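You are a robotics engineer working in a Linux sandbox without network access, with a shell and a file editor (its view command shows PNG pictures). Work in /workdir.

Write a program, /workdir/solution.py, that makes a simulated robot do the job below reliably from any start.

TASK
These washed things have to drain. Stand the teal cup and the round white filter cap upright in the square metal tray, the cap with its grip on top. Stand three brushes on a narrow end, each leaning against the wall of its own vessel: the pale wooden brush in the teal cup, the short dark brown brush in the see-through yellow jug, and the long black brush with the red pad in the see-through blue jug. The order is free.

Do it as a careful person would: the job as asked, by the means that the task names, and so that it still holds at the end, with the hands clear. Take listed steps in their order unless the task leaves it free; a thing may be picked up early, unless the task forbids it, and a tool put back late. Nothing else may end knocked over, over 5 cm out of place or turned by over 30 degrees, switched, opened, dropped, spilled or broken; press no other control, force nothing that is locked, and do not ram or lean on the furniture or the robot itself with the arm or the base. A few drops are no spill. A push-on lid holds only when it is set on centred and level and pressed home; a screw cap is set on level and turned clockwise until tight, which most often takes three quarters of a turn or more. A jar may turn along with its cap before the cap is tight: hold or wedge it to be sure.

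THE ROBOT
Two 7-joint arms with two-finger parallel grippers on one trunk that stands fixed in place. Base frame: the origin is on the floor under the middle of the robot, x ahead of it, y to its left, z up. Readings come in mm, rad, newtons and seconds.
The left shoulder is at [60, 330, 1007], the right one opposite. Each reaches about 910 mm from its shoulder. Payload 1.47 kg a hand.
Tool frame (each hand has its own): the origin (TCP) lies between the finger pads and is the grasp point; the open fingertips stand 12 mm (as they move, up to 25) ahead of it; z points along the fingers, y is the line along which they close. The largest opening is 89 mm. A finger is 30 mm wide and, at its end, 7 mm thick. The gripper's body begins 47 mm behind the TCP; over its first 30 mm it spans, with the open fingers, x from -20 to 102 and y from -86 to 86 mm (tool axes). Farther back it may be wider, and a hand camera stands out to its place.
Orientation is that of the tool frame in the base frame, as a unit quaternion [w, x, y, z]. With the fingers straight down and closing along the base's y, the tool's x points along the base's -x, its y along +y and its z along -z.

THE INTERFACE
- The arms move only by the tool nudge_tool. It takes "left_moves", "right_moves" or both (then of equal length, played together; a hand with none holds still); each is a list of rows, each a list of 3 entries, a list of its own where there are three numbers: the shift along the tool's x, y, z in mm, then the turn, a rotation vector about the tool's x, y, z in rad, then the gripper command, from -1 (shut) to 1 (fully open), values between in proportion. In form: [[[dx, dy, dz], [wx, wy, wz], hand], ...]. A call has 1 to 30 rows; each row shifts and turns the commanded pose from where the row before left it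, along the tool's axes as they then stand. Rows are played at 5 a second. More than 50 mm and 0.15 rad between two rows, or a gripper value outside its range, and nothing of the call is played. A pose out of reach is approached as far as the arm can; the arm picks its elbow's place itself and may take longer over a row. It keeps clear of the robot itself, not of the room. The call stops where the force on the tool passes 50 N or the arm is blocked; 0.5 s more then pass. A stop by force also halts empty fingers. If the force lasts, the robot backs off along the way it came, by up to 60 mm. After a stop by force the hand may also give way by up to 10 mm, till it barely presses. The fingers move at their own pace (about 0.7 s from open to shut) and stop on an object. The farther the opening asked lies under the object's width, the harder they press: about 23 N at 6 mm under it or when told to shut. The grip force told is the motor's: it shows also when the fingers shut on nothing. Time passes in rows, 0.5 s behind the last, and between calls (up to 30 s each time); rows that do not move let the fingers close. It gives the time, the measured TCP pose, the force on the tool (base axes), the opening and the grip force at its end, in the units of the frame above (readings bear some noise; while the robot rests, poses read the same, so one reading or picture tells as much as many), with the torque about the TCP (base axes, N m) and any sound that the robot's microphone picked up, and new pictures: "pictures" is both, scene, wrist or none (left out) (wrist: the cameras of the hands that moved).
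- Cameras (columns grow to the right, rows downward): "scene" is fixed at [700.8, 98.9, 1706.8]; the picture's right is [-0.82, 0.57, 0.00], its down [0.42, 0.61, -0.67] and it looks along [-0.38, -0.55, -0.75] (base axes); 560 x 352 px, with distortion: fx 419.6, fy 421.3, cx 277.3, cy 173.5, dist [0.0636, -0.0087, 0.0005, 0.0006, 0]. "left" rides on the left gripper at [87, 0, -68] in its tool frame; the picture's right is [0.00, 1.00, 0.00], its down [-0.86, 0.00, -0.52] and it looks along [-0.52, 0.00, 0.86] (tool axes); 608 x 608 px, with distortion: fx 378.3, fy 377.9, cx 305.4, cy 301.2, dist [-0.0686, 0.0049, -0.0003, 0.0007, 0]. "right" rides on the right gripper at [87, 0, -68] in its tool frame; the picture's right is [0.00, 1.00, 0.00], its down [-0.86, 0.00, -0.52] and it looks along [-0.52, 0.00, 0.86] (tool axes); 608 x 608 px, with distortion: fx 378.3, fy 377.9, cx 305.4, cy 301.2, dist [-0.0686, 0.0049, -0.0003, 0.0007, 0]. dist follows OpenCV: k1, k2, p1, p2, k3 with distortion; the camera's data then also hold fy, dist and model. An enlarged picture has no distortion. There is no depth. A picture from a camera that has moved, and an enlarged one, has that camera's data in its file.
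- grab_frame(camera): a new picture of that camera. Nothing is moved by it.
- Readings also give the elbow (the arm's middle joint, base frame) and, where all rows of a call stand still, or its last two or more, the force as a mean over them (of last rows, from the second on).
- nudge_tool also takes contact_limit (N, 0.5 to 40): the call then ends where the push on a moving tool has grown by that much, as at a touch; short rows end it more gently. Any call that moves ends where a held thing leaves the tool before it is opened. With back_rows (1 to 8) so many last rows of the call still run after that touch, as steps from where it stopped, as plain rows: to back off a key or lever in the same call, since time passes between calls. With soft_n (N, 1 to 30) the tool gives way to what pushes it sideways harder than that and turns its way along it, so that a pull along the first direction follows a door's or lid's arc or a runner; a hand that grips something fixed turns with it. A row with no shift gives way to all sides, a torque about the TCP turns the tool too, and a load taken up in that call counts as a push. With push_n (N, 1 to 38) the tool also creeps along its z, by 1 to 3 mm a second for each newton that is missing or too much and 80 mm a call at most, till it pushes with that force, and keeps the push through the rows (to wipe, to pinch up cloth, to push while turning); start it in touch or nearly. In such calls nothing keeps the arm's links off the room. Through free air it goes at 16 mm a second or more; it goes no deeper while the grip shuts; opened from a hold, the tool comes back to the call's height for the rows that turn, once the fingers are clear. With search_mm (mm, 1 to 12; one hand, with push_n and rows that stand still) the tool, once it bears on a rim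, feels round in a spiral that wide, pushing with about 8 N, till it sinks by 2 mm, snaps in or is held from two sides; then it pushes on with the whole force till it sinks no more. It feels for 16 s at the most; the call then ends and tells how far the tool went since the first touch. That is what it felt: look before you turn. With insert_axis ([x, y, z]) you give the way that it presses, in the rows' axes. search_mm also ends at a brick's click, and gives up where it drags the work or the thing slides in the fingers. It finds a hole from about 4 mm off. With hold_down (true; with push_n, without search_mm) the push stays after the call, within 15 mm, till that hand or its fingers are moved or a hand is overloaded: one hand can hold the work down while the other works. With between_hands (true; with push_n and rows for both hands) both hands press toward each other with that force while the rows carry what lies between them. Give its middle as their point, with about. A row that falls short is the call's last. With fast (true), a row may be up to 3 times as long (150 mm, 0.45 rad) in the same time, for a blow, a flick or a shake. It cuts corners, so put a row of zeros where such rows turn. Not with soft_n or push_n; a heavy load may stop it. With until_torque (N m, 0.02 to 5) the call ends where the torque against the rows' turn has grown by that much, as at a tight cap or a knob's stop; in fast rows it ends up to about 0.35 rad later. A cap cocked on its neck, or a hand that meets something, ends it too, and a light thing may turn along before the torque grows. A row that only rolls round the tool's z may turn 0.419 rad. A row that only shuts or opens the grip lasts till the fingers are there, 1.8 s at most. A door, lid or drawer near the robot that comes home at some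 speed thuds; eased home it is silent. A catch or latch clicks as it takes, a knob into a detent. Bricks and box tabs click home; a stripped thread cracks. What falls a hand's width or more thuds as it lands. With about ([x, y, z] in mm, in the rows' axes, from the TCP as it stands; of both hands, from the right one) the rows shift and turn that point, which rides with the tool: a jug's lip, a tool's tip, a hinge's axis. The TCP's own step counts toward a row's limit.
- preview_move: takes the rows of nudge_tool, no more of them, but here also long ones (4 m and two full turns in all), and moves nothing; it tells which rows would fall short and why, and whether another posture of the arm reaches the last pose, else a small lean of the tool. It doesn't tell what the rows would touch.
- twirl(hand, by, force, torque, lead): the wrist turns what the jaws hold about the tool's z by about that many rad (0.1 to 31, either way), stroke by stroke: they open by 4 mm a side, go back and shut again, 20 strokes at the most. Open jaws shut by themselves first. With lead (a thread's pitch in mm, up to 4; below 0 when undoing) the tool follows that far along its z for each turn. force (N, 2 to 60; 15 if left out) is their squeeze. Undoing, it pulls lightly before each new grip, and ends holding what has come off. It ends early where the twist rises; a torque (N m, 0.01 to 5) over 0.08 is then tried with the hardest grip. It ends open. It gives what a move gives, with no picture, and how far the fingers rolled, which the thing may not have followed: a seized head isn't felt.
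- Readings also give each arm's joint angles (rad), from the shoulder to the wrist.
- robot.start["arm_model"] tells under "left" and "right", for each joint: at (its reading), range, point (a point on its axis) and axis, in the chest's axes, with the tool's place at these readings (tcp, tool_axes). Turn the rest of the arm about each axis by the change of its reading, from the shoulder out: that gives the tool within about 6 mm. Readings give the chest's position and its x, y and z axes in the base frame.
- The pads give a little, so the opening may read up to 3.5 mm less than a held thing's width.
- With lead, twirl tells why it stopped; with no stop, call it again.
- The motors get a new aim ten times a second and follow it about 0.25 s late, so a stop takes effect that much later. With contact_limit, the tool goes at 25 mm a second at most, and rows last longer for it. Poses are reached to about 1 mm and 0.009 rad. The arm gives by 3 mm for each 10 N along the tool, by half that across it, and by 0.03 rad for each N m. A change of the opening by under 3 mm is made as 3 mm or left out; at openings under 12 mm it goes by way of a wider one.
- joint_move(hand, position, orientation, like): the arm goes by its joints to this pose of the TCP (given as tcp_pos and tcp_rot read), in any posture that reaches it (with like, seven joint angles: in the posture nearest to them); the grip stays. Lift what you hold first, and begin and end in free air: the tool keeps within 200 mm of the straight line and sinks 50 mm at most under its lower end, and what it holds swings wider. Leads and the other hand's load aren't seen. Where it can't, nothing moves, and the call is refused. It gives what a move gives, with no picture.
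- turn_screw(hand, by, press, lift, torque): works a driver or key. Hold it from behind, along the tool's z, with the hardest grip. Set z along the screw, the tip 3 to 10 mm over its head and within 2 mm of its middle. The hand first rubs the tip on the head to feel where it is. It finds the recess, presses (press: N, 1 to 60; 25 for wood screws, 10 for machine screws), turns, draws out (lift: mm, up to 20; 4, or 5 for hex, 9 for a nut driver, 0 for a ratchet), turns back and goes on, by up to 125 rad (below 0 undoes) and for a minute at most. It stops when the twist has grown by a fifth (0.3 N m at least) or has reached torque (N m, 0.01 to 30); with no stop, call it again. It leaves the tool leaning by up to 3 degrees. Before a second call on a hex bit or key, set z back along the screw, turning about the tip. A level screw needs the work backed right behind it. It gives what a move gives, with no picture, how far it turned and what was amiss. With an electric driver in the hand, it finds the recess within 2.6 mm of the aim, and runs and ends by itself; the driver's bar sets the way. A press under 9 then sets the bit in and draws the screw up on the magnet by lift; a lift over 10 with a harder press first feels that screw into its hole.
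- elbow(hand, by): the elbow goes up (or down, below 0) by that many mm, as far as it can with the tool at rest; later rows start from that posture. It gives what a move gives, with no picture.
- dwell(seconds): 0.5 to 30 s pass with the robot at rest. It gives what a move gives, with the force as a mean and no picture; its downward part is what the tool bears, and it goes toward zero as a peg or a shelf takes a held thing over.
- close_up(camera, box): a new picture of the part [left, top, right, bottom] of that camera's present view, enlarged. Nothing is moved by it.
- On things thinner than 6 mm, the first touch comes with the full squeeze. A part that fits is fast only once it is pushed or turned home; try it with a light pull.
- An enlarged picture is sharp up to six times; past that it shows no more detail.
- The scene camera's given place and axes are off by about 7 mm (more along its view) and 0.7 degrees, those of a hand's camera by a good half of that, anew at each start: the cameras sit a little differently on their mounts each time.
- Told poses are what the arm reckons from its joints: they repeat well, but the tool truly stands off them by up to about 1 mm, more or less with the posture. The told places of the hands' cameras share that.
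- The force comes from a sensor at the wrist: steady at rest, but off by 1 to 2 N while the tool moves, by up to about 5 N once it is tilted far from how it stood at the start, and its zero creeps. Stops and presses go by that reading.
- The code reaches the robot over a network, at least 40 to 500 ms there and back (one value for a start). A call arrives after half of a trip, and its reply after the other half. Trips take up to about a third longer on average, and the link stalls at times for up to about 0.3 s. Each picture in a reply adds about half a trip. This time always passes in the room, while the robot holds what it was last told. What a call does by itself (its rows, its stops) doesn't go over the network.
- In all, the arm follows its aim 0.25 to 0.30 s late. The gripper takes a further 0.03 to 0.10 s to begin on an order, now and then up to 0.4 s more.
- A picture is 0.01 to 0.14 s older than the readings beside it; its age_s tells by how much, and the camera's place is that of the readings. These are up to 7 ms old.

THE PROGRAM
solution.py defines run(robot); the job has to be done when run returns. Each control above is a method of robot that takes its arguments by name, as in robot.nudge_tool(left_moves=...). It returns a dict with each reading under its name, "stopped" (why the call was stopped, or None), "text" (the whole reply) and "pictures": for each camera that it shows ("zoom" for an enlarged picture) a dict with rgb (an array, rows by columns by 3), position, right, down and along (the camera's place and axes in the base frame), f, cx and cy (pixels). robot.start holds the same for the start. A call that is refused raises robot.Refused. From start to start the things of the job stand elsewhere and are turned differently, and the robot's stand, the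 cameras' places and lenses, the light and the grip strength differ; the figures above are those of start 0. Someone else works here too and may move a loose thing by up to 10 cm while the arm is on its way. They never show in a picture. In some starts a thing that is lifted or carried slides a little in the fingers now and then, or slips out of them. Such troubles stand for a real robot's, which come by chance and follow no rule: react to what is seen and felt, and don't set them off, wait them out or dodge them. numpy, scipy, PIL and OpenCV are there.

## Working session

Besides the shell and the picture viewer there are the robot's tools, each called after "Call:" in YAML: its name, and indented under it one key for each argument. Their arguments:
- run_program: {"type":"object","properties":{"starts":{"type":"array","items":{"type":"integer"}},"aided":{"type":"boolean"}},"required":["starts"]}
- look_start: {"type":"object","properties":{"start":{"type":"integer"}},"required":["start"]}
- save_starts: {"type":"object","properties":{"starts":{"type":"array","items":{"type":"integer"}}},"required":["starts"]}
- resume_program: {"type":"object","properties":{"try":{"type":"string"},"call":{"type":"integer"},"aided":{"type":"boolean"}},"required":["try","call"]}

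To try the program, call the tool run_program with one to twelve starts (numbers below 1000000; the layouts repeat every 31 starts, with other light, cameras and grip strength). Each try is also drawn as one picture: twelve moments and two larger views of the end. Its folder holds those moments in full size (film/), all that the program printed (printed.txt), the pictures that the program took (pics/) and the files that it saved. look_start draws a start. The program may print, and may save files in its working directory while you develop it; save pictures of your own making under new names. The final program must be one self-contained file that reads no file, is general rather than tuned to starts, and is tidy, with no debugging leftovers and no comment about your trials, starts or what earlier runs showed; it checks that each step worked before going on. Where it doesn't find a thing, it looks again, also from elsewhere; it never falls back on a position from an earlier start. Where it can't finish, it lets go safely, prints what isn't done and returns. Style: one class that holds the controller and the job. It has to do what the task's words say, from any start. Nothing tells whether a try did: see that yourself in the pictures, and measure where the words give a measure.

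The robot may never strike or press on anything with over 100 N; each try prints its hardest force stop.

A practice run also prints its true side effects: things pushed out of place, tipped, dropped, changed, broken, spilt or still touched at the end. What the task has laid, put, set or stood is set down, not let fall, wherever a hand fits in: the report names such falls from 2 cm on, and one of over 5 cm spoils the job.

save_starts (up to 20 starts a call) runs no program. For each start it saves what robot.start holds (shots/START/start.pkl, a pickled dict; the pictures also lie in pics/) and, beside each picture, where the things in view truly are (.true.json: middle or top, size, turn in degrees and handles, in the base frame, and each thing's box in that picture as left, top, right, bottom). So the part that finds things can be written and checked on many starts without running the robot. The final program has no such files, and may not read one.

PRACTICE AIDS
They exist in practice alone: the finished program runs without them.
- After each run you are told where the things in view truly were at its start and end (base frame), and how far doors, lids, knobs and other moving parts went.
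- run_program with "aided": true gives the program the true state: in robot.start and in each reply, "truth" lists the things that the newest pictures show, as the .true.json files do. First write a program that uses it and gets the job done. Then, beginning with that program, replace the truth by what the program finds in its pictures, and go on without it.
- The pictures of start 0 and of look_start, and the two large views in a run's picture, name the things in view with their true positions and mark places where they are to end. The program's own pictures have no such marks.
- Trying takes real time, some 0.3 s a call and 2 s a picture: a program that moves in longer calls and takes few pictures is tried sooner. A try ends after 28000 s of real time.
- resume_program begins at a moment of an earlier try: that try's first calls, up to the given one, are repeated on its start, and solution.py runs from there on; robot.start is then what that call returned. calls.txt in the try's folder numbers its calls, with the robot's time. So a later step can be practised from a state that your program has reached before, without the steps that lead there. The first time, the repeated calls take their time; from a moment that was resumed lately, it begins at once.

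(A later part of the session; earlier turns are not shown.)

```bash
cd /workdir; cat src/50_plan.py
```

```text
    # ------------------------------------------------------------ planning

    @staticmethod
    def grasps(name):
        """Ways to hold a thing: the tool's pose in the thing's frame, the width held, and a cost."""
        found = []

        def add(place, closing, down, tilts, width, reach, cost=0.0):
            """The fingertips' middle passes place by reach; tilts turn about the closing line."""
            for tilt, side, k in product(tilts, (1, -1), range(MODELS[name].symmetry)):
                z = carry(turn(closing, tilt * DEG), down)
                past = reach(abs(tilt) * DEG) if callable(reach) else reach
                tool = frame(side * closing, z, place + z * (past - fingertip(width)))
                found.append(Record(tool=turn(Z, k * np.pi) @ tool, width=width, cost=cost + abs(tilt) / 200))

        if name == CUP:
            for normal, half, tilts, cost in ((Y, 39.5, range(-45, 46, 15), 0), (X, 64, range(-45, 46, 15), 0.8)):
                closing = unit(normal - 0.07 * Z)
                add(half * normal + 54 * Z, closing, -unit(Z + 0.07 * normal), tilts, 3.5, 15, cost)
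        elif name == CAP:
            for tilts, cost in ((range(-40, 41, 10), 0), ((-70, -55, 55, 70), 3)):
                add(27 * Z, Y, -Z, tilts, 10, lambda t: (10.5 - 16 * np.sin(t)) / np.cos(t), cost)
            add(30 * Z - 26 * X, Y, X, [0], 10, 20, 3)  # this and the next two are for a cap that has tipped over
            add(6.5 * Z, X, Y, range(-60, 61, 15), 58, 7, 3)
            add(6.5 * Z - 29 * Y, Z, Y, (-20, 0, 20), 13, 18, 3)
        elif name == LONG:
            for (x, cost), down in product(((55, 0), (80, 0.3), (105, 1)), (-Z, Z)):
                add(np.array([x, 0, 8.5]) - 5 * down, Y, down, range(-45, 46, 15), 61.5 - 0.3 * x,
                    lambda t: (10 - 16 * np.sin(t)) / np.cos(t), cost)
            for (x, cost), down in product(((55, 1), (80, 1.3), (105, 2)), (-Y, Y)):  # for a brush on its edge
                add(np.array([x, 0, 9]), Z, down, range(-45, 46, 15), 18, 10, cost)
        else:
            half = MODELS[name].points[:, 0].max()
            for closing, down, width, axis, extra in ((Y, -Z, 36, 31 * Z, 0), (Y, Z, 36, 18 * Z, 1),
                                                      (Z, Y, 42, 21 * Z - 6 * Y, 1), (Z, -Y, 42, 21 * Z + 6 * Y, 1)):
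                inward = -np.cross(closing, down)[0] * np.arange(25, 66, 10)
                for inset, cost in ((4, 1.0), (10, 0.4), (15, 0), (22, 0)):
                    add(axis + (half - inset) * X, closing, down, inward, width, 13, cost + extra)
                for x in (0, 22):
                    add(axis + x * X, closing, down, (-15, 0, 15), width, 14, 3 + extra)
        return found

    @staticmethod
    def play_in(name, T, direction):
        """How far a thing, posed by T in its vessel's frame, can shift back and forth in it."""
        vessel = MODELS[VESSEL[name]]
        points = carry(T, MODELS[name].points)
        points = points[points[:, 2] < vessel.rim]
        spare = -beyond(vessel.walls, points).max(0)
        rate = vessel.walls[:, :3] @ direction
        return (spare[rate < -0.3] / rate[rate < -0.3]).max(), (spare[rate > 0.3] / rate[rate > 0.3]).min()

    def seats(self, name):
        """Ways to put a thing in its vessel: its poses above, inside and at rest, and a cost."""
        return self.leaning_seats(name) if name in LEANS else self.tray_seats(name)

    def leaning_seats(self, name):
        """The brush goes in clear of the walls and then up to one; the cup's it nudges, to be sure of touching."""
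        vessel, thing, found = MODELS[VESSEL[name]], MODELS[name], []
        tree, height = self.obstacles(None, [name, VESSEL[name]]), vessel.rim - vessel.floor
        step, nudge = (180, 2.5) if VESSEL[name] == CUP else (15, -2)
        for toward, side, lean, cost in LEANS[name]:
            on_end = frame(toward, Z, 0) @ frame(side, X, 0).T @ shift(-thing.middle)
            rest = turn(np.cross(Z, toward), lean * DEG) @ on_end
            rest = shift((vessel.floor - carry(rest, thing.points)[:, 2].min()) * Z) @ rest
            back, forth = self.play_in(name, rest, toward)
            if forth - back < 4:
                continue
            inside = shift(max((back + forth) / 2, forth - 6) * toward + HOVER * Z) @ rest
            above = shift((height + 10) * Z + 0.4 * height * np.tan(lean * DEG) * toward) @ inside
            way = np.array([above, inside, shift((forth + nudge) * toward) @ rest])
            top = carry(way[2], thing.points[thing.points[:, 0].argmax()]) + 25 * toward
            for spin, k in product(range(0, 360, step), range(thing.symmetry)):
                place = self.at[VESSEL[name]] @ turn(Z, spin * DEG)
                crowding = max(60 - tree.query(carry(place, top))[0], 0) / 15
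                found.append(Record(way=place @ way @ turn(Z, k * np.pi), cost=cost + crowding))
        return found

    def from_shoulder(self, place):
        """The level way from the nearer shoulder to place."""
        return min(((place - arm.shoulder)[:2] for arm in self.arms.values()), key=np.linalg.norm)

    def tray_seats(self, name):
        """Places that leave the other thing room within reach. The cup is best with a long side toward the arm."""
        tray, other, found = MODELS[TRAY], CAP if name == CUP else CUP, []
        taken = inverse(self.at[TRAY]) @ self.at[other] if self.is_in(other) else None
        caps = np.array(list(product((-56, 56), (-56, 56), [0]))) if taken is None else taken[None, :3, 3]
        stretch = np.array([np.linalg.norm(self.from_shoulder(place)) for place in carry(self.at[TRAY], caps)])

        def gaps(cup, places):
            """The gaps between the cup and a cap at each of these places."""
            offsets = abs(carry(inverse(cup), places))[:, :2] - [47, 22]
            return np.linalg.norm(np.maximum(offsets, 0), axis=1) - 20 - 29

        for x, y, spin in product(range(-56, 57, 14), range(-56, 57, 14), range(0, 360, 30 if name == CAP else 15)):
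            T = shift([x, y, tray.floor]) @ turn(Z, spin * DEG)
            spare = -beyond(tray.walls, carry(T, MODELS[name].parts[0].corners)).max()
            if name == CUP:
                clear = gaps(T, caps) > (17 if taken is None else 7)
            else:
                clear = max(abs(x), abs(y)) > 41 if taken is None else gaps(taken, T[None, :3, 3]) > 7
            if spare < 7 or not np.any(clear):
                continue
            rest, cost = self.at[TRAY] @ T, max(14 - spare, 0) / 10
            if name == CUP:
                way = self.from_shoulder(rest[:3, 3])
                cost += np.linalg.norm(way) / 120 + 1.5 * (unit(way) @ rest[:2, 0]) ** 2
                cost += max(stretch[clear].min() - 770, 0) / 25
            found.append(Record(way=np.array([shift(up * Z) @ rest for up in (tray.rim + 26, HOVER, 0)]), cost=cost))
        return found

    def is_in(self, name, vessel=None):
        """Whether a thing reaches down to the floor of a vessel, by default its own."""
        vessel = vessel or VESSEL.get(name)
        if name not in self.at or vessel not in self.at:
            return False
        points = carry(inverse(self.at[vessel]) @ self.at[name], MODELS[name].coarse)
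        low = points[points[:, 2] < MODELS[vessel].floor + 12]
        return len(low) > 0 and beyond(MODELS[vessel].walls, low).max() < 8

    def judge(self, hand, tools, room):
        """Postures along each row of tool poses and the row's cost, given the gripper's room on it."""
        tree = self.obstacles(hand)
        q, ok = self.postures(hand, tools[:, 0])
        chain = [q]
        for k in range(1, tools.shape[1]):
            q, reached = self.solve(hand, tools[:, k], q)
            ok &= reached
            chain.append(q)
        chain = np.stack(chain, 1)
        room = np.minimum(room, self.arm_room(tree, hand, chain.reshape(-1, 7)).reshape(len(q), -1).min(1))
        cost = self.strain(chain).max(1) + 0.3 * abs(np.diff(chain, axis=1)).max(2).sum(1)
        cost += 2.5 * np.maximum(1 - room, 0) + 0.5 * np.maximum(3 - room, 0)
        return chain, np.where(ok & (room > 0.15), cost, np.inf)

    def misses(self, name):
        """The earlier tries after which a thing still lies as it did."""
        return [t for t in self.tries if t.name == name and self.differ(name, t.pose, self.at[name]) < 7]

    def takings(self, name, hand):
        """The grasps by which a hand can take a thing as it lies, each with its way in and up."""
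        everything, others, found = self.obstacles(hand), self.obstacles(hand, [name]), []
        lift = MODELS[VESSEL[name]].rim + 15 if self.is_in(name) else 45
        for grasp in self.grasps(name):
            tool = self.at[name] @ grasp.tool
            if tool[2, 2] > -0.2 or self.reach_left(hand, tool) < 5:
                continue
            options = []
            for spare, rise in product((26, 16, 9), (0, 1)):
                back = unit(rise * Z - tool[:3, 2])
                tools = np.array([shift(back * d) @ tool for d in (75, 55, 40, 28, 18, 9, 0)])
                opening = grasp.width + spare
                room = self.hand_room(everything, tools, opening).min()
                options.append((min(room, 3) + spare / 15 - 0.1 * rise, room, opening, tools[0]))
            _, room, opening, before = max(options, key=itemgetter(0))
            if room > 0.15 and self.hand_room(others, tool, grasp.width) > 0.15:
                found.append(Record(**vars(grasp), hand=hand, opening=opening, room=room,
                                    tools=np.array([before, tool, shift(lift * Z) @ tool])))
        if found:
            chains, costs = self.judge(hand, np.array([t.tools for t in found]), np.array([t.room for t in found]))
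            for taking, chain, cost in zip(found, chains, costs):
                offsets = [apart(taking.tools[1], miss.tool) for miss in self.misses(name)]
                cost += 1.5 * sum(distance < 12 and angle < 0.15 for distance, angle in offsets)
                taking.postures, taking.cost = chain, taking.cost + cost
        return [taking for taking in found if np.isfinite(taking.cost)]

    def placing(self, name, holds, seats, vessel):
        """The best pair of one hand's hold and a seat, with the tool's way in and out, or None."""
        if not holds or not seats:
            return None
        hand, ways = holds[0].hand, np.array([seat.way for seat in seats])
        tree, others = self.obstacles(hand, [name]), self.obstacles(hand, [name, vessel])
        sweep = np.array([[way[0], shift((way[0] - way[1])[:3, 3] / 2) @ way[1], way[1], way[2]] for way in ways])
        free = np.minimum(self.load_room(others, name, shift(30 * Z) @ sweep[:, 2:]).min(1),
                          self.load_room(others, name, sweep[:, :2]).min(1))
        seat_cost = [seat.cost for seat in seats] + np.where(free > 0.6, 0.5 * np.maximum(3 - free, 0), np.inf)
        tools = sweep[None] @ np.array([hold.tool for hold in holds])[:, None, None]
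        reach = self.reach_left(hand, tools).min(2)
        base = np.array([hold.cost for hold in holds])[:, None] + seat_cost
        lowest = self.at[vessel][2, 3] + MODELS[vessel].rim - 25 if vessel else self.table
        hopeless = (reach < 4) | (tools[:, :, 3, 2, 3] < lowest) | (tools[:, :, 3, 2, 2] > 0.3)
        for h, hold in enumerate(holds):
            balls = hand_balls(hold.width)
            hopeless[h] |= (carry(tools[h, :, 3], balls[:, :3])[..., 2] - balls[:, 3]).min(1) < self.table
        guess = np.where(hopeless, np.inf, base + np.maximum(45 - reach, 0) / 20)
        order = np.argsort(guess, axis=None)[:min(np.isfinite(guess).sum(), 1500)]
        best, retreat = None, (0, 10, 22, 36, 60) + (85, 110) * (name == LONG)
        for first in range(0, len(order), 150):
            pairs = np.transpose(np.unravel_index(order[first:first + 150], guess.shape))
            if best and best.cost < guess[tuple(pairs[0])] + 1:
                break
            rows, rooms, kept = [], [], []
            for h, s in pairs:
                hold, way = holds[h], tools[h, s]
                room = self.hand_room(tree, way[1:], hold.width).min()
                if room < 0.15:
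                    continue
                backs = [unit(rise * Z - way[3, :3, 2]) for rise in (0, 1)]
                leaving = np.array([[shift(back * d) @ way[3] for d in retreat] for back in backs])
                away = self.hand_room(tree, leaving, hold.width + 9).min(1)
                rooms.append(min(room, away.max() + 0.3))
                rows.append([way[0], way[2], way[3], leaving[away.argmax(), -1]])
                kept.append((h, s))
            if not kept:
                continue
            chains, costs = self.judge(hand, np.array(rows), np.array(rooms))
            for (h, s), row, chain, cost in zip(kept, rows, chains, costs):
                cost += base[h, s] + 0.08 * abs(chain[0] - holds[h].postures[-1]).sum()
                if np.isfinite(cost) and (best is None or cost < best.cost):
                    best = Record(hold=holds[h], seat=seats[s], vessel=vessel, tools=np.array(row),
                                  postures=chain, cost=cost)
        return best

    @staticmethod
    def cheapest(plans):
        return min(filter(None, plans), key=lambda plan: plan.cost, default=None)

    def plan(self, name):
        """The best way to take a thing such that it can then be put in its vessel, or None."""
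        seats = self.seats(name)
        return self.cheapest(self.placing(name, self.takings(name, hand), seats, VESSEL[name]) for hand in HANDS)

    def counter_seats(self, name):
        """Free places on the counter; those cost least where a thing lies handy to be taken again."""
        thing, tree, found = MODELS[name], self.obstacles(None, [name]), []
        here = carry(self.at[name], thing.middle)
        for x, y in product(np.arange(COUNTER_EDGE + thing.radius + 15, -150, 30), range(-250, 451, 30)):
            place = carry(self.at[ROOM], np.array([x, y, 0]))
            room = tree.query(place + 20 * Z)[0] - thing.radius
            way = self.from_shoulder(place)
            cost = max(60 - room, 0) / 25 + abs(np.linalg.norm(way) - 540) / 120 + np.linalg.norm(place - here) / 300
            if room < 5:
                continue
            for spin, (roll, tilt) in product(range(0, 360, 30), LAYINGS[name]):
                settled = self.laid(name, turn(Z, np.arctan2(way[1], way[0]) + spin * DEG) @ turn(X, roll * DEG), place)
                rest = self.laid(name, settled @ turn(tilt, DEG), place)
                found.append(Record(way=np.array([shift(up * Z) @ rest for up in (50, HOVER, 0)]),
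                                    cost=cost + 1.5 * abs(np.sin(spin * DEG)) + 0.5 * (roll != 0) + 2 * tilt.any(),
                                    settled=settled))
        return found

    def detour(self, name):
        """A way to lay a thing down elsewhere on the counter such that a plan exists from there, or None."""
        takings, seats, here = [self.takings(name, hand) for hand in HANDS], self.counter_seats(name), self.at[name]
        for _ in range(10):
            move = self.cheapest(self.placing(name, holds, seats, None) for holds in takings)
            if move is None:
                break
            self.at[name] = move.seat.settled
            onward, self.at[name] = self.plan(name), here
            if onward:
                return move
            offsets = [apart(seat.way[2], move.seat.way[2]) for seat in seats]
            seats = [seat for seat, (distance, angle) in zip(seats, offsets) if distance > 70 or 0.3 < angle < 2.8]
        return None
```

View /workdir/viz/ends.png

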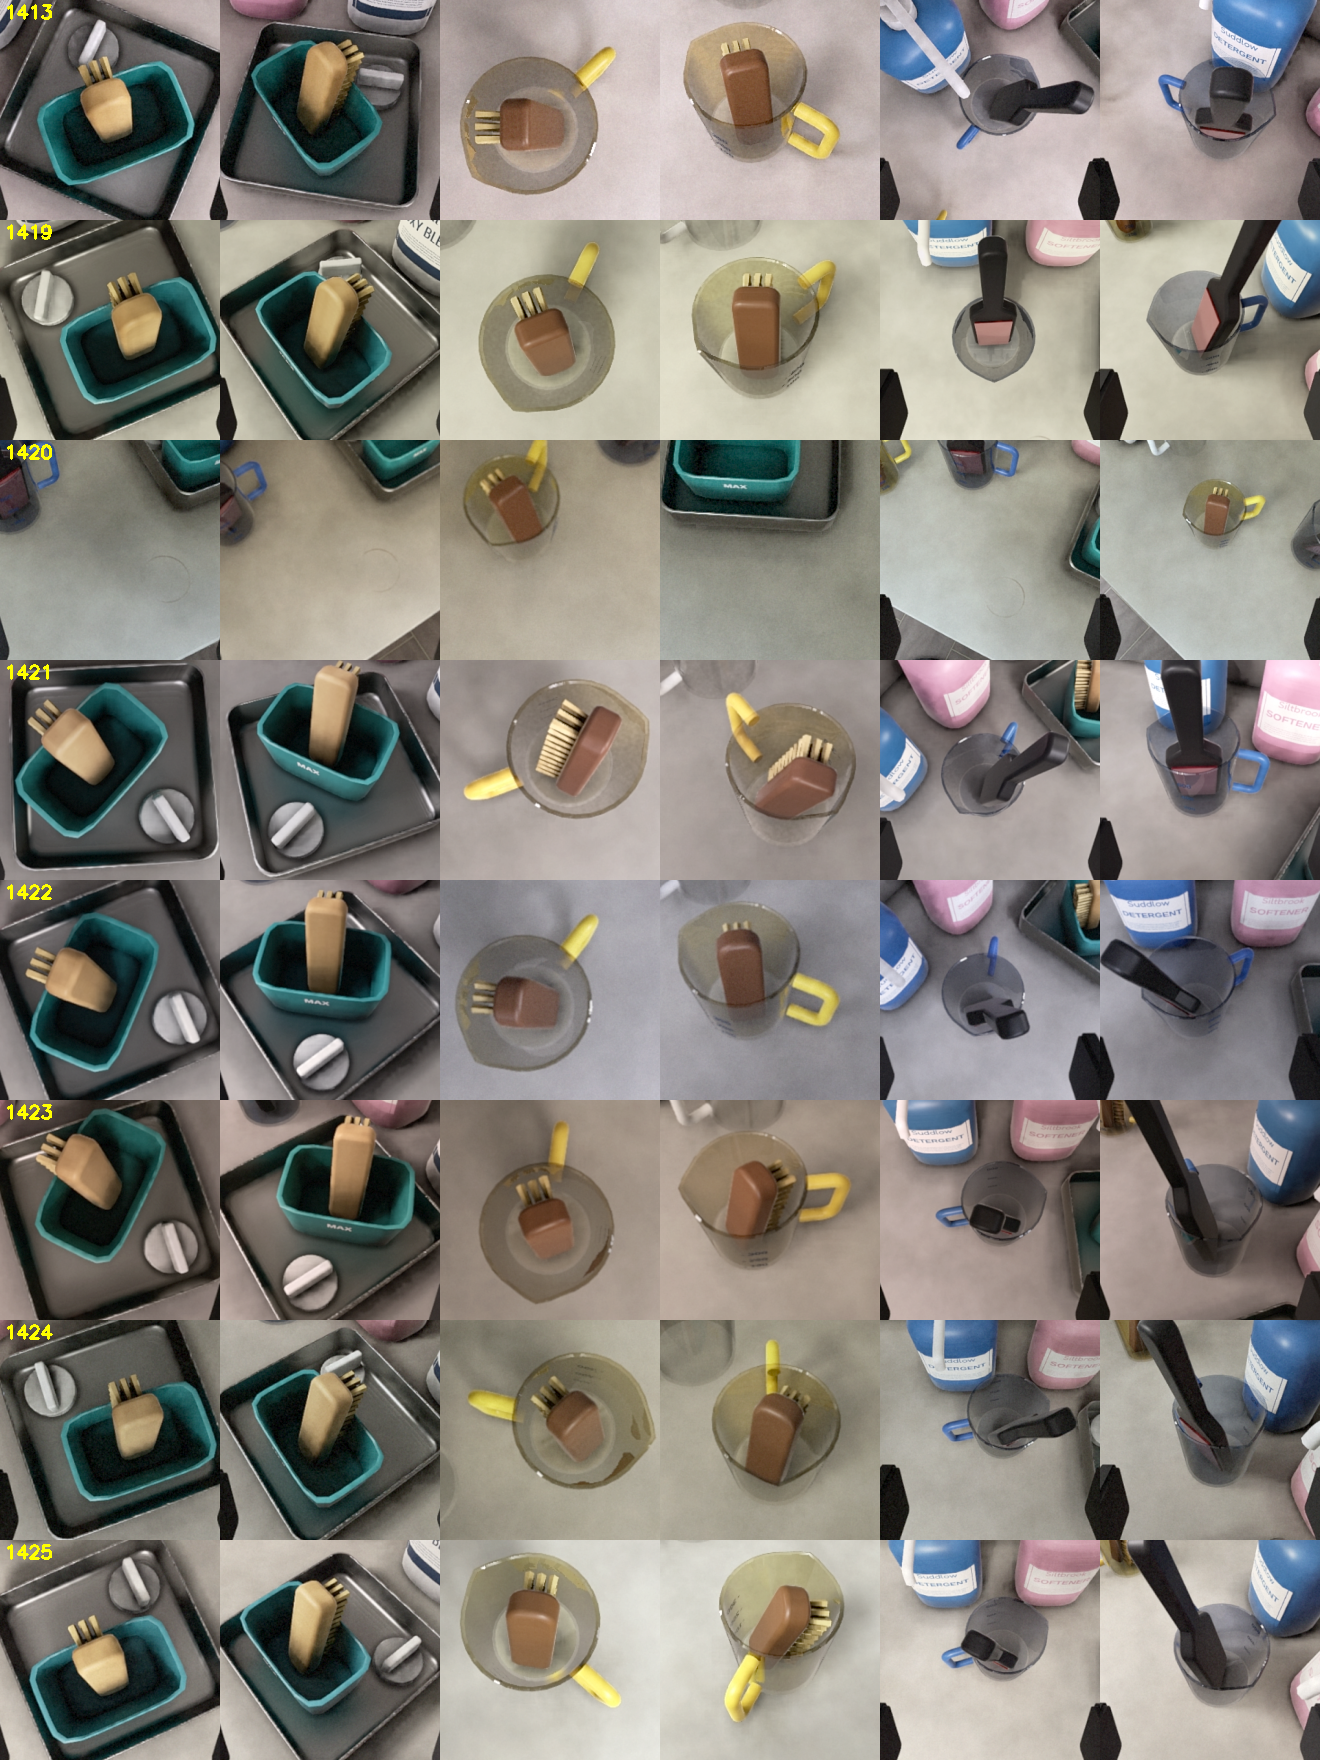

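```bash
cd /workdir; cat src/60_job.py; sed -n 1,80p src/10_shapes.py
```

```text
    # ------------------------------------------------------------ handling

    def park_both(self):
        for hand in HANDS:
            self.park(hand)

    def glance(self, hand, name):
        """Views of a thing by a hand as it stands and by the scene camera."""
        return [self.snap(hand), *self.zoom(self.middle(name), 170)]

    def still_held(self):
        """Whether the load is still in the fingers. If not, it is looked for below them."""
        load, place = self.load, self.middle(self.load.name)
        if self.state["stopped"]:
            self.play(load.hand, [], still=5)
        if self.width(load.hand) > 0.45 * load.width:
            return True
        self.load = None
        del self.at[load.name]
        self.line(load.hand, shift(60 * Z) @ self.tool(load.hand), contact_limit=8)
        self.recover(load.name, place * [1, 1, 0] + (self.table + 20) * Z)
        return False

    def take(self, name, taking):
        """Grip a thing and lift it, looking before and after the way down. Returns whether it is held.

        These looks may mislead; once they have raised a false alarm, only a plain one counts.
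        """
        hand, planned, wary = taking.hand, self.at[name], not self.misses(name)
        self.tries.append(Record(name=name, pose=planned, tool=taking.tools[1]))
        self.grip[hand], sure = taking.opening, SEEN if wary else PLAIN
        if self.travel(hand, taking.tools[0], taking.postures[0]):
            return False
        match, T = self.relocated(self.glance(hand, name), name)
        moved = self.differ(name, T, planned) > 10
        if match >= sure:
            self.note(name, T)
        if (moved or match < GLIMPSED) and (wary or match >= sure):
            self.inspect(name, *self.contents(name))
            return False
        before, tool, lifted = self.at[name] @ inverse(planned) @ taking.tools
        self.line(hand, before, still=0)
        touched = self.line(hand, tool, step=10, still=2, contact_limit=5)
        match, T = self.relocated(self.glance(hand, name), name)
        if match >= sure and self.differ(name, T, self.at[name]) > 14:
            self.note(name, T)
        elif not touched:
            self.set_grip(hand, 0)
            if abs(self.width(hand) - taking.width) < min(0.65 * taking.width, 7):
                riders = {inner: inverse(self.at[name]) @ self.at[inner] for inner in self.contents(name)}
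                self.load = Record(name=name, hand=hand, width=self.width(hand), riders=riders,
                                   pose=inverse(self.tool(hand)) @ self.at[name])
                self.line(hand, lifted, step=15)
                return self.still_held()
            self.set_grip(hand, taking.opening)
        self.line(hand, before, step=12)
        self.inspect(name, *self.contents(name))
        return False

    def replan(self, seats, vessel):
        """The best placing for the load as it is held now; seats right below it are preferred."""
        load = self.load
        hold = Record(hand=load.hand, tool=inverse(load.pose), width=load.width, cost=0,
                      postures=[self.joints(load.hand)])
        for seat in seats:
            distance, angle = apart(seat.way[0], self.at[load.name])
            seat.cost += min(distance / 25 + 5 * angle, 1.5)
        return self.placing(load.name, [hold], seats, vessel)

    def look_at_seat(self, move):
        """Locate the load and its vessel, and adapt the move's way.

        Returns how far the way's end has shifted: infinitely far if the vessel is gone.
        """
        load, vessel, end = self.load, move.vessel, move.tools[2]
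        views = self.glance(load.hand, load.name)
        self.locate_load(views)
        if vessel:
            was, (match, T) = self.at[vessel], self.relocated(views, vessel)
            if self.in_view(views, vessel, T) and match >= self.proof(views, vessel, T):
                self.note(vessel, T)
            elif self.in_view(views, vessel, was) and self.match(views, vessel, was) < GLIMPSED:
                return np.inf
            move.seat.way = self.at[vessel] @ inverse(was) @ move.seat.way
        tools = move.seat.way @ inverse(load.pose)
        move.tools = np.array([*tools, shift((move.tools[3] - end)[:3, 3]) @ tools[2]])
        distance, angle = apart(end, tools[2])
        return distance + 60 * angle

    def put(self, move):
        """Set the load down at its seat, looking before and on the way down; failing that, take it back."""
        hand, name = self.load.hand, self.load.name
        origin = self.tool(hand), self.joints(hand)
        for _ in range(6):
            stop = self.travel(hand, move.tools[0], move.postures[0])
            if not self.still_held():
                return
            change = self.look_at_seat(move)
            if change < 8 and not stop:
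                above = move.tools[0]
                self.line(hand, above, still=0)
                stop = self.line(hand, move.tools[1], step=10, still=2, contact_limit=5)
                if not self.still_held():
                    return
                change = self.look_at_seat(move)
                if change < 12 and not stop:
                    self.line(hand, shift((HOVER - 2) * Z) @ move.tools[2], step=3)
                    self.line(hand, shift(-40 * Z) @ move.tools[2], step=1, contact_limit=3)
                    self.release((move.tools[3] - move.tools[2])[:3, 3])
                    self.inspect(*filter(None, (move.vessel, name)))
                    return
                self.line(hand, above, step=12)
                if not self.still_held():
                    return
            if np.isinf(change):
                break
            move = move.vessel and self.replan(self.seats(name), move.vessel)
            move = move or self.replan(self.counter_seats(name), None)
            if move is None:
                break
        self.travel(hand, *origin)
        if self.still_held():
            self.let_go()
        self.inspect(VESSEL[name], *self.contents(VESSEL[name]))

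    def release(self, away):
        """Open the fingers as far as there is room, and draw them back by the shift away."""
        load, hand = self.load, self.load.hand
        leaving = np.array([shift(share * away) @ self.tool(hand) for share in (0, 0.15, 0.35, 0.6, 1)])
        tree = self.obstacles(hand)
        spare = next((s for s in (22, 14, 9) if self.hand_room(tree, leaving, load.width + s).min() > 0.8), 5)
        self.load = None
        for more in (0, 4, 8):
            self.set_grip(hand, min(max(load.width, self.width(hand)) + (more or spare), OPEN))
            if self.width(hand) > load.width + min(spare - 2.5, 6):
                break
        self.line(hand, leaving[-1], step=10)

    def let_go(self):
        """Set the load down on whatever is below it."""
        hand, name = self.load.hand, self.load.name
        drop = carry(self.at[name], MODELS[name].corners)[:, 2].min() - self.table
        self.line(hand, shift(-max(drop + 8, 2) * Z) @ self.tool(hand), step=2.5, contact_limit=3)
        self.release(-60 * self.tool(hand)[:3, 2])
        self.inspect(name)

    # ------------------------------------------------------------- the job

    def is_done(self, name):
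        """Whether a thing stands on its vessel's floor: upright, or on its end against the wall."""
        if not self.is_in(name):
            return False
        vessel, T = MODELS[VESSEL[name]], inverse(self.at[VESSEL[name]]) @ self.at[name]
        points = carry(T, MODELS[name].points)
        if abs(points[:, 2].min() - vessel.floor) > 8:
            return False
        if name not in LEANS:
            return T[2, 2] > np.cos(8 * DEG) and not (name == CAP and self.is_in(CAP, CUP))
        on_bristles = name == PALE and T[2, 2] > np.sin(20 * DEG)  # there it rests without the wall
        if on_bristles or not np.cos(42 * DEG) < abs(T[2, 0]) < np.cos(4 * DEG):
            return False
        upper = points[(points[:, 2] > vessel.rim / 2) & (points[:, 2] < vessel.rim)]
        return beyond(vessel.walls, upper).max() > -7

    def next_move(self, names):
        """The first of the things that can go straight to its vessel, else one that can after a detour."""
        for planner, name in product((self.plan, self.detour), names):
            move = planner(name)
            if move:
                return name, move
        return None, None

    def check_all(self):
        """Look closely at everything once more, and search for what is missing."""
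        for vessel in (TRAY, YELLOW, BLUE):
            if vessel in self.at:
                self.inspect(vessel, *self.contents(vessel))
        for name in MODELS:
            if name not in self.at:
                self.recover(name, self.spots()[1])
            elif name in VESSEL and not self.is_in(name):
                self.inspect(name)

    def work(self):
        self.survey()
        checked = False
        while True:
            tries = Counter(t.name for t in self.tries)
            todo = [name for name, vessel in VESSEL.items() if name in self.at and vessel in self.at
                    and tries[name] < 7 and not self.is_done(name) and (vessel != CUP or self.is_done(CUP))]
            name, move = self.next_move(todo)
            if move:
                if self.take(name, move.hold):
                    self.put(move)
                self.review()
            elif checked:
                return
            else:
                self.check_all()
            checked = not move

    def finish(self):
        """Leave the hands empty and clear, and say what isn't done."""
        if self.load:
            self.let_go()
        self.park_both()
        for name, vessel in VESSEL.items():
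            if not self.is_done(name):
                print(f"Not done: the {name} does not stand in the {vessel}.")


def run(robot):
    drainer = Drainer(robot)
    try:
        drainer.work()
    except Exception as error:  # whatever stops the work, the hands still have to let go
        print(f"The work was broken off: {error!r}")
    drainer.finish()
"""Stand the washed things up to drain.

Each thing has a small 3D model. The models are matched to the outlines in the
cameras' pictures, which gives the things' poses, the counter's height and the
cameras' mounting errors. Grasps and placings are then chosen among many
candidates by reach and clearance, and every step is checked by sight and touch.

Units are mm and rad. A pose is a 4x4 matrix. A thing's own frame has its origin
in the middle of its foot, x along its length (or toward its handle) and z up.
"""
from collections import Counter
from contextlib import suppress
from itertools import product
from operator import itemgetter
from types import SimpleNamespace as Record

import cv2
import numpy as np
from scipy.spatial import ConvexHull, cKDTree
from scipy.spatial.transform import Rotation

X, Y, Z = np.eye(3)
DEG = np.pi / 180
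LEVEL = np.cos(6 * DEG)


# ---------------------------------------------------------------- geometry

def unit(v):
    return v / np.linalg.norm(v, axis=-1, keepdims=True)


def pose(rotation, place):
    T = np.eye(4)
    T[:3, :3], T[:3, 3] = rotation, place
    return T


def shift(v):
    return pose(np.eye(3), v)


def turn(axis, angle):
    return pose(Rotation.from_rotvec(axis * angle).as_matrix(), 0)


def twist(step):
    """The pose for a shift step[:3] and a rotation vector step[3:]."""
    return pose(Rotation.from_rotvec(step[3:]).as_matrix(), step[:3])


def frame(y, z, place):
    return pose(np.stack([np.cross(y, z), y, z], axis=1), place)


def inverse(T):
    return np.linalg.inv(T)


def carry(T, points):
    """Points moved by a pose, or by each of a stack of poses."""
    moved = points @ np.swapaxes(T[..., :3, :3], -1, -2)
    return moved + (T[:3, 3] if T.ndim == 2 else T[..., None, :3, 3])


def apart(A, B):
    """Distance and angle between two poses."""
    cosine = (np.trace(A[:3, :3].T @ B[:3, :3]) - 1) / 2
    return np.linalg.norm(A[:3, 3] - B[:3, 3]), np.arccos(np.clip(cosine, -1, 1))


def between(A, B, step, angle):
    """Poses on the straight way from A to B, with B but without A."""
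    spin = Rotation.from_matrix(A[:3, :3].T @ B[:3, :3]).as_rotvec()
    way = B[:3, 3] - A[:3, 3]
    n = int(np.ceil(max(np.linalg.norm(way) / step, np.linalg.norm(spin) / angle, 1)))
    return [shift(way * k / n) @ A @ turn(spin, k / n) for k in range(1, n + 1)]


# ------------------------------------------------------------------ shapes
```

```bash
cd /workdir; cat dev/offedge.py; grep -n "ROOM\|COUNTER_EDGE\|BACK_WALL" src/*.py; sed -n 1,204p src/55_find.py
```

```text
"""How far inside the counter's edge a load's middle is: as it lies, lifted, and at the worst of its route."""
from dbg import *
def setq(d,h,q,w):
    T=d.forward(h,[q])[0][0]; x,y,z,s=Rotation.from_matrix(T[:3,:3]).as_quat()
    d.state={**d.state,h+'_joint angles':list(q),h+'_tcp_pos':list(T[:3,3]),h+'_tcp_rot':[s,x,y,z],h+'_gripper_width':w}
for i in map(int,sys.argv[1:]):
    d=mk(i); out=[]
    for k in range(8):
        todo=[n for n,v in VESSEL.items() if not d.is_done(n) and (v!=CUP or d.is_done(CUP))]
        n,m=d.next_move(todo)
        if not m: break
        h=m.hold.hand; st=d.state; setq(d,h,m.hold.postures[-1],m.hold.width)
        d.load=Record(name=n,hand=h,width=m.hold.width,riders={},pose=inverse(m.hold.tool))
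        tools,bad=d.route(h,m.postures[0]); depth=lambda T:carry(inverse(d.at[ROOM])@T,MODELS[n].middle[None])[...,0]-COUNTER_EDGE
        D=depth(tools@d.load.pose).ravel()
        out.append(f'{n[:4]}{"" if m.vessel else "*"}{h[0]}{m.cost:.1f} {depth(d.at[n]).item():.0f}/{D[0]:.0f}/{D.min():.0f}'+(f' b{bad:.1f}' if bad>.05 else '')+';')
        d.load=None; d.state=st; d.at[n]=getattr(m.seat,'settled',m.seat.way[2])
    print(i,*out,'LEFT' if todo else '',*todo,flush=True)
src/10_shapes.py:192:YELLOW, BLUE, ROOM = "yellow jug", "blue jug", "row of pump bottles"
src/10_shapes.py:213:MODELS[ROOM] = model(
src/10_shapes.py:219:COUNTER_EDGE, BACK_WALL = -477, 115
src/30_arm.py:142:        if ROOM in self.at:
src/30_arm.py:143:            depth, _, height = np.moveaxis(carry(inverse(self.at[ROOM]), centres), -1, 0)
src/30_arm.py:145:            distance = np.minimum(distance, np.minimum(BACK_WALL - depth, cupboard))
src/40_see.py:53:        points, normals, parts = outline(MODELS[name], back @ poses[name], 6 if name == ROOM else 3)
src/40_see.py:62:                  for piece in MODELS[other].parts if piece.kind == "solid" and (piece.colour or other != ROOM)]
src/40_see.py:117:                noise = (0.6 + 0.35 * scale) * (3 if name == ROOM else 1)
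src/50_plan.py:227:        for x, y in product(np.arange(COUNTER_EDGE + thing.radius + 15, -150, 30), range(-250, 451, 30)):
src/50_plan.py:228:            place = carry(self.at[ROOM], np.array([x, y, 0]))
src/55_find.py:12:        return carry(self.at[ROOM], WORK_MIDDLE + np.array([[-40, y, 30] for y in (-250, 0, 250)]))
src/55_find.py:61:            match, T = self.sweep(views, ROOM, shift(self.table * Z), shift(750 * X), (450, 950), 22, swing=1.4)
src/55_find.py:64:        self.at[ROOM] = T
src/55_find.py:74:            level, area, views = shift(self.table * Z), self.at[ROOM] @ shift(WORK_MIDDLE), near + far
src/55_find.py:80:            self.at[ROOM] = self.sweep(views, ROOM, self.at[ROOM], shift(self.middle(ROOM)), (90, 90), 12, swing=0.3)[1]
src/55_find.py:181:            match, T = self.fallen(views, name, self.at[ROOM] @ shift(WORK_MIDDLE), WORK_HALF)
src/55_find.py:201:        for name in [name for name in self.at if name != ROOM and not self.is_in(name)]:
    # ------------------------------------------------------------- finding

    def middle(self, name):
        return carry(self.at[name], MODELS[name].middle)

    def contents(self, vessel):
        """The things that stand in a vessel, and those that stand in them."""
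        inside = [name for name in VESSEL if VESSEL[name] == vessel and name not in self.carried() and self.is_in(name)]
        return inside + [inner for name in inside for inner in self.contents(name)]

    def spots(self):
        return carry(self.at[ROOM], WORK_MIDDLE + np.array([[-40, y, 30] for y in (-250, 0, 250)]))

    def overview(self):
        return [view for spot in self.spots() for view in self.zoom(spot, 190)]

    def hands_near(self, target):
        """The nearer hand, and the other one too if it isn't far."""
        far = {hand: np.linalg.norm((target - arm.shoulder)[:2]) for hand, arm in self.arms.items()}
        return [hand for hand in sorted(far, key=far.get) if far[hand] <= max(850, min(far.values()))]

    def look_from(self, hand, target, distance, swing, dip):
        """Take a hand's camera to where it sees target. Returns its views, one or none."""
        self.grip[hand] = OPEN
        for tool, posture in self.viewpoints(hand, target, distance, swing, dip)[:3]:
            if self.travel(hand, tool, posture) is None:
                return [self.snap(hand)]
        return []

    def look_at(self, target, *standpoints):
        """Views of target by the scene camera, and by the nearer hand at each distance, swing and dip."""
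        self.park_both()
        hand, views = self.hands_near(target)[0], self.zoom(target, 190)
        for standpoint in standpoints:
            views += self.look_from(hand, target, *standpoint)
        self.park(hand)
        return views

    def look_around(self, angles):
        """The hands' views of the whole counter, with a swing and a dip for each of its spots."""
        views = []
        for hand in HANDS:
            for spot, (swing, dip) in zip(self.spots(), angles):
                if hand in self.hands_near(spot):
                    views += self.look_from(hand, spot, 420, swing, dip)
            self.park(hand)
        return views

    def calibrate(self, views, reaches):
        self.at = self.fit(views, {name: self.standing(name, T) for name, T in self.at.items()}, reaches, True)

    def find_counter(self):
        """Find the row of bottles by the scene camera; if that is unsure, the hands look out from their rests."""
        views = [self.scene, self.snap("scene")]
        for bearings in ((), (-30, 30)):
            for hand in HANDS:
                for bearing in bearings:
                    ahead = carry(turn(Z, bearing * DEG), 800 * X) + (self.table + 60) * Z
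                    views += self.look_from(hand, self.arms[hand].shoulder * [1, 1, 0] + ahead, 560, 0, 35)
                self.park(hand)
            match, T = self.sweep(views, ROOM, shift(self.table * Z), shift(750 * X), (450, 950), 22, swing=1.4)
            if match >= SEEN:
                break
        self.at[ROOM] = T

    def survey(self):
        """Find the things, the counter's height and the cameras' errors; look again while something is missing."""
        first = [self.view(self.state["pictures"][hand], hand) for hand in HANDS]
        self.park_both()
        self.find_counter()
        far, near = self.overview(), []
        for angles in (((25, 55), (0, 85), (-25, 65)), ((-25, 75), (25, 55), (25, 85)), ((0, 65), (-50, 65), (0, 45))):
            near += self.look_around(angles)
            level, area, views = shift(self.table * Z), self.at[ROOM] @ shift(WORK_MIDDLE), near + far
            missing = [name for name in MODELS if name not in self.at]
            self.at.update({name: self.sweep(near or far, name, level, area, WORK_HALF, 10, count=3)[1]
                            for name in missing if name != CAP})
            self.calibrate(near + first, (12, 8, 5, 3))
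            self.calibrate(views + first, (25, 18, 12, 8, 5, 3, 2, 2))
            self.at[ROOM] = self.sweep(views, ROOM, self.at[ROOM], shift(self.middle(ROOM)), (90, 90), 12, swing=0.3)[1]
            doubtful = [name for name in missing if name == CAP or self.match(views, name, self.at[name]) < SEEN]
            self.at = {name: T for name, T in self.at.items() if name not in doubtful}
            for name in doubtful:
                match, T = self.sweep(views, name, shift(self.table * Z), area, WORK_HALF, 5, count=6)
                if match < SEEN and len(near) > 6:
                    match, T = self.fallen(views, name, area, WORK_HALF)
                if match >= SEEN:
                    self.at[name] = T
            if len(self.at) == len(MODELS):
                break
        for hand in HANDS:
            spot = min(self.spots(), key=lambda spot: np.linalg.norm(spot - self.arms[hand].shoulder))
            if hand in self.hands_near(spot):
                views += self.look_from(hand, spot, 330, 75, 85) + self.look_from(hand, spot, 330, -75, 85)
                self.park(hand)
        for _ in range(2):
            self.calibrate(views + first, (8, 5, 3, 2, 2))

    def best_of(self, views, name, guess, rival):
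        """The match and pose of a thing fitted where it was, unless the rival pair fits clearly better."""
        stay = self.fit(views, {name: guess(name, self.at[name])}, (8, 5, 3, 2))[name]
        match = self.match(views, name, stay)
        return rival if rival[0] > max(match + 0.1, SEEN) else (match, stay)

    def leaning(self, views, name, vessel):
        """The match and pose of a brush that stands or leans anyhow in a vessel."""
        there = self.at[vessel]
        poses = [there @ turn(Z, spin * DEG) @ turn(Y, (lean - 90) * DEG) @ turn(X, roll * DEG)
                 for spin, lean, roll in product(range(0, 360, 18), (2, 11, 19, 27, 37, 50, 70, 90), range(0, 360, 90))]
        poses = np.array([shift(MODELS[vessel].floor * Z) @ self.laid(name, T, there[:3, 3]) for T in poses])
        shifts = np.array(list(product(range(-36, 37, 9), range(-36, 37, 9), [0])))
        return self.search(views, name, poses, shifts, 6, self.loose, count=6)

    def relocated(self, views, name):
        """The match and pose of a thing that may have been pushed aside, or have settled in its vessel."""
        if name in LEANS and self.is_in(name):
            rival = self.leaning(views, name, VESSEL[name])
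        else:
            rival = self.sweep(views, name, self.at[name], shift(self.middle(name)), (115, 115), 6, swing=0.7)
        return self.best_of(views, name, self.resting, rival)

    def note(self, name, T):
        """Take T as a thing's pose. If it has been moved, so has what stands in it."""
        turns = [T @ turn(Z, 2 * np.pi * k / MODELS[name].symmetry) for k in range(MODELS[name].symmetry)]
        T = min(turns, key=lambda turned: apart(turned, self.at[name])[1])
        if self.differ(name, T, self.at[name]) > 8:
            self.at.update({inner: T @ inverse(self.at[name]) @ self.at[inner] for inner in self.contents(name)})
        self.at[name] = T

    def locate(self, views, name):
        """Update a thing's pose from the views. Returns whether it was seen."""
        match, T = self.relocated(views, name)
        seen = match >= SEEN or match >= GLIMPSED and self.differ(name, T, self.at[name]) < 6
        if seen:
            self.note(name, T)
        return seen

    def proof(self, views, name, T):
        """The match that T needs where the arm hides much: a big change takes more, above all if little shows."""
        change = self.differ(name, T, self.at[name])
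        return SEEN + min(change / 200, 0.1) if change < 10 or self.in_view(views, name, T) else PLAIN

    def locate_load(self, views):
        """Update how the held thing sits in the fingers, in which it may slide and swing."""
        load, tool = self.load, self.tool(self.load.hand)

        def held(_, T):
            return T, tool, np.array([3, 0.3, 3, 0.01, 0.04, 0.01])

        poses = np.array([tool @ turn(Y, angle) @ load.pose for angle in np.linspace(-0.8, 0.8, 21)])
        shifts = np.array(list(product(range(-24, 25, 6), [0], range(-18, 31, 6)))) @ tool[:3, :3].T
        match, T = self.best_of(views, load.name, held, self.search(views, load.name, poses, shifts, 4, held))
        if match >= max(self.proof(views, load.name, T), self.match(views, load.name, self.at[load.name]) + 0.1):
            self.at[load.name], load.pose = T, inverse(tool) @ T

    def propped(self, views, name, place):
        """The match and pose of a thing that is propped up or perched anyhow near place."""
        angles = product(range(0, 360, 18), range(0, 180, 18), range(0, 360 // MODELS[name].symmetry, 30))
        poses = np.array([self.laid(name, turn(Z, spin * DEG) @ turn(X, tilt * DEG) @ turn(Z, roll * DEG), place)
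                          for spin, tilt, roll in angles])
        shifts = np.array(list(product(range(-48, 49, 12), range(-48, 49, 12), range(0, 46, 15))))
        return self.search(views, name, poses, shifts, 8, self.loose, count=8)

    def fallen(self, views, name, area, extent):
        """The match and pose of a thing that may lie on any face in the area, or stand in its vessel."""
        found = [self.sweep(views, name, self.laid(name, turn(face, DEG), area[:3, 3]), area, extent, 6)
                 for face in (0 * X, *FACES.get(name, ()))]
        if name in LEANS and VESSEL[name] in self.at:
            found.append(self.leaning(views, name, VESSEL[name]))
        match, T = max(found, key=itemgetter(0))
        rival = self.propped(views, name, carry(T, MODELS[name].middle))
        return rival if rival[0] > match + 0.1 else (match, T)

    def recover(self, name, place):
        """Search for a thing that may have fallen: first round place, then all over the counter."""
        views = self.look_at(place, (360, 0, 85), (380, 50, 60), (380, -50, 60))
        stay = self.relocated(views, name)[0] if name in self.at else 0
        match, T = self.fallen(views, name, shift(place), (200, 200))
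        if match < SEEN and stay < GLIMPSED:
            views = self.overview() + self.look_around(((0, 75), (0, 75), (0, 75)))
            match, T = self.fallen(views, name, self.at[ROOM] @ shift(WORK_MIDDLE), WORK_HALF)
        if match >= max(SEEN, stay + 0.1):
            self.at[name] = T
        elif stay < GLIMPSED:
            self.at.pop(name, None)

    def inspect(self, first, *others):
        """Look at things that stand together from near by, and search for those that aren't where they were."""
        views = self.look_at(self.middle(first), (300, -25, 85), (320, 40, 60))
        for name in (first, *others):
            place = self.middle(name)
            if self.at[name][2, 2] < LEVEL and not (name in LEANS and self.is_in(name)):
                del self.at[name]  # it may have rolled on
            if name not in self.at or not self.locate(views, name):
                self.recover(name, place)

    def review(self):
        """From afar, check that nothing has been moved, and look closely at what has."""
        self.park_both()
        views = self.overview()
        for name in [name for name in self.at if name != ROOM and not self.is_in(name)]:
            match, T = self.relocated(views, name)
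            if match >= SEEN and self.differ(name, T, self.at[name]) > 15:
                self.inspect(name, *self.contents(name))
```

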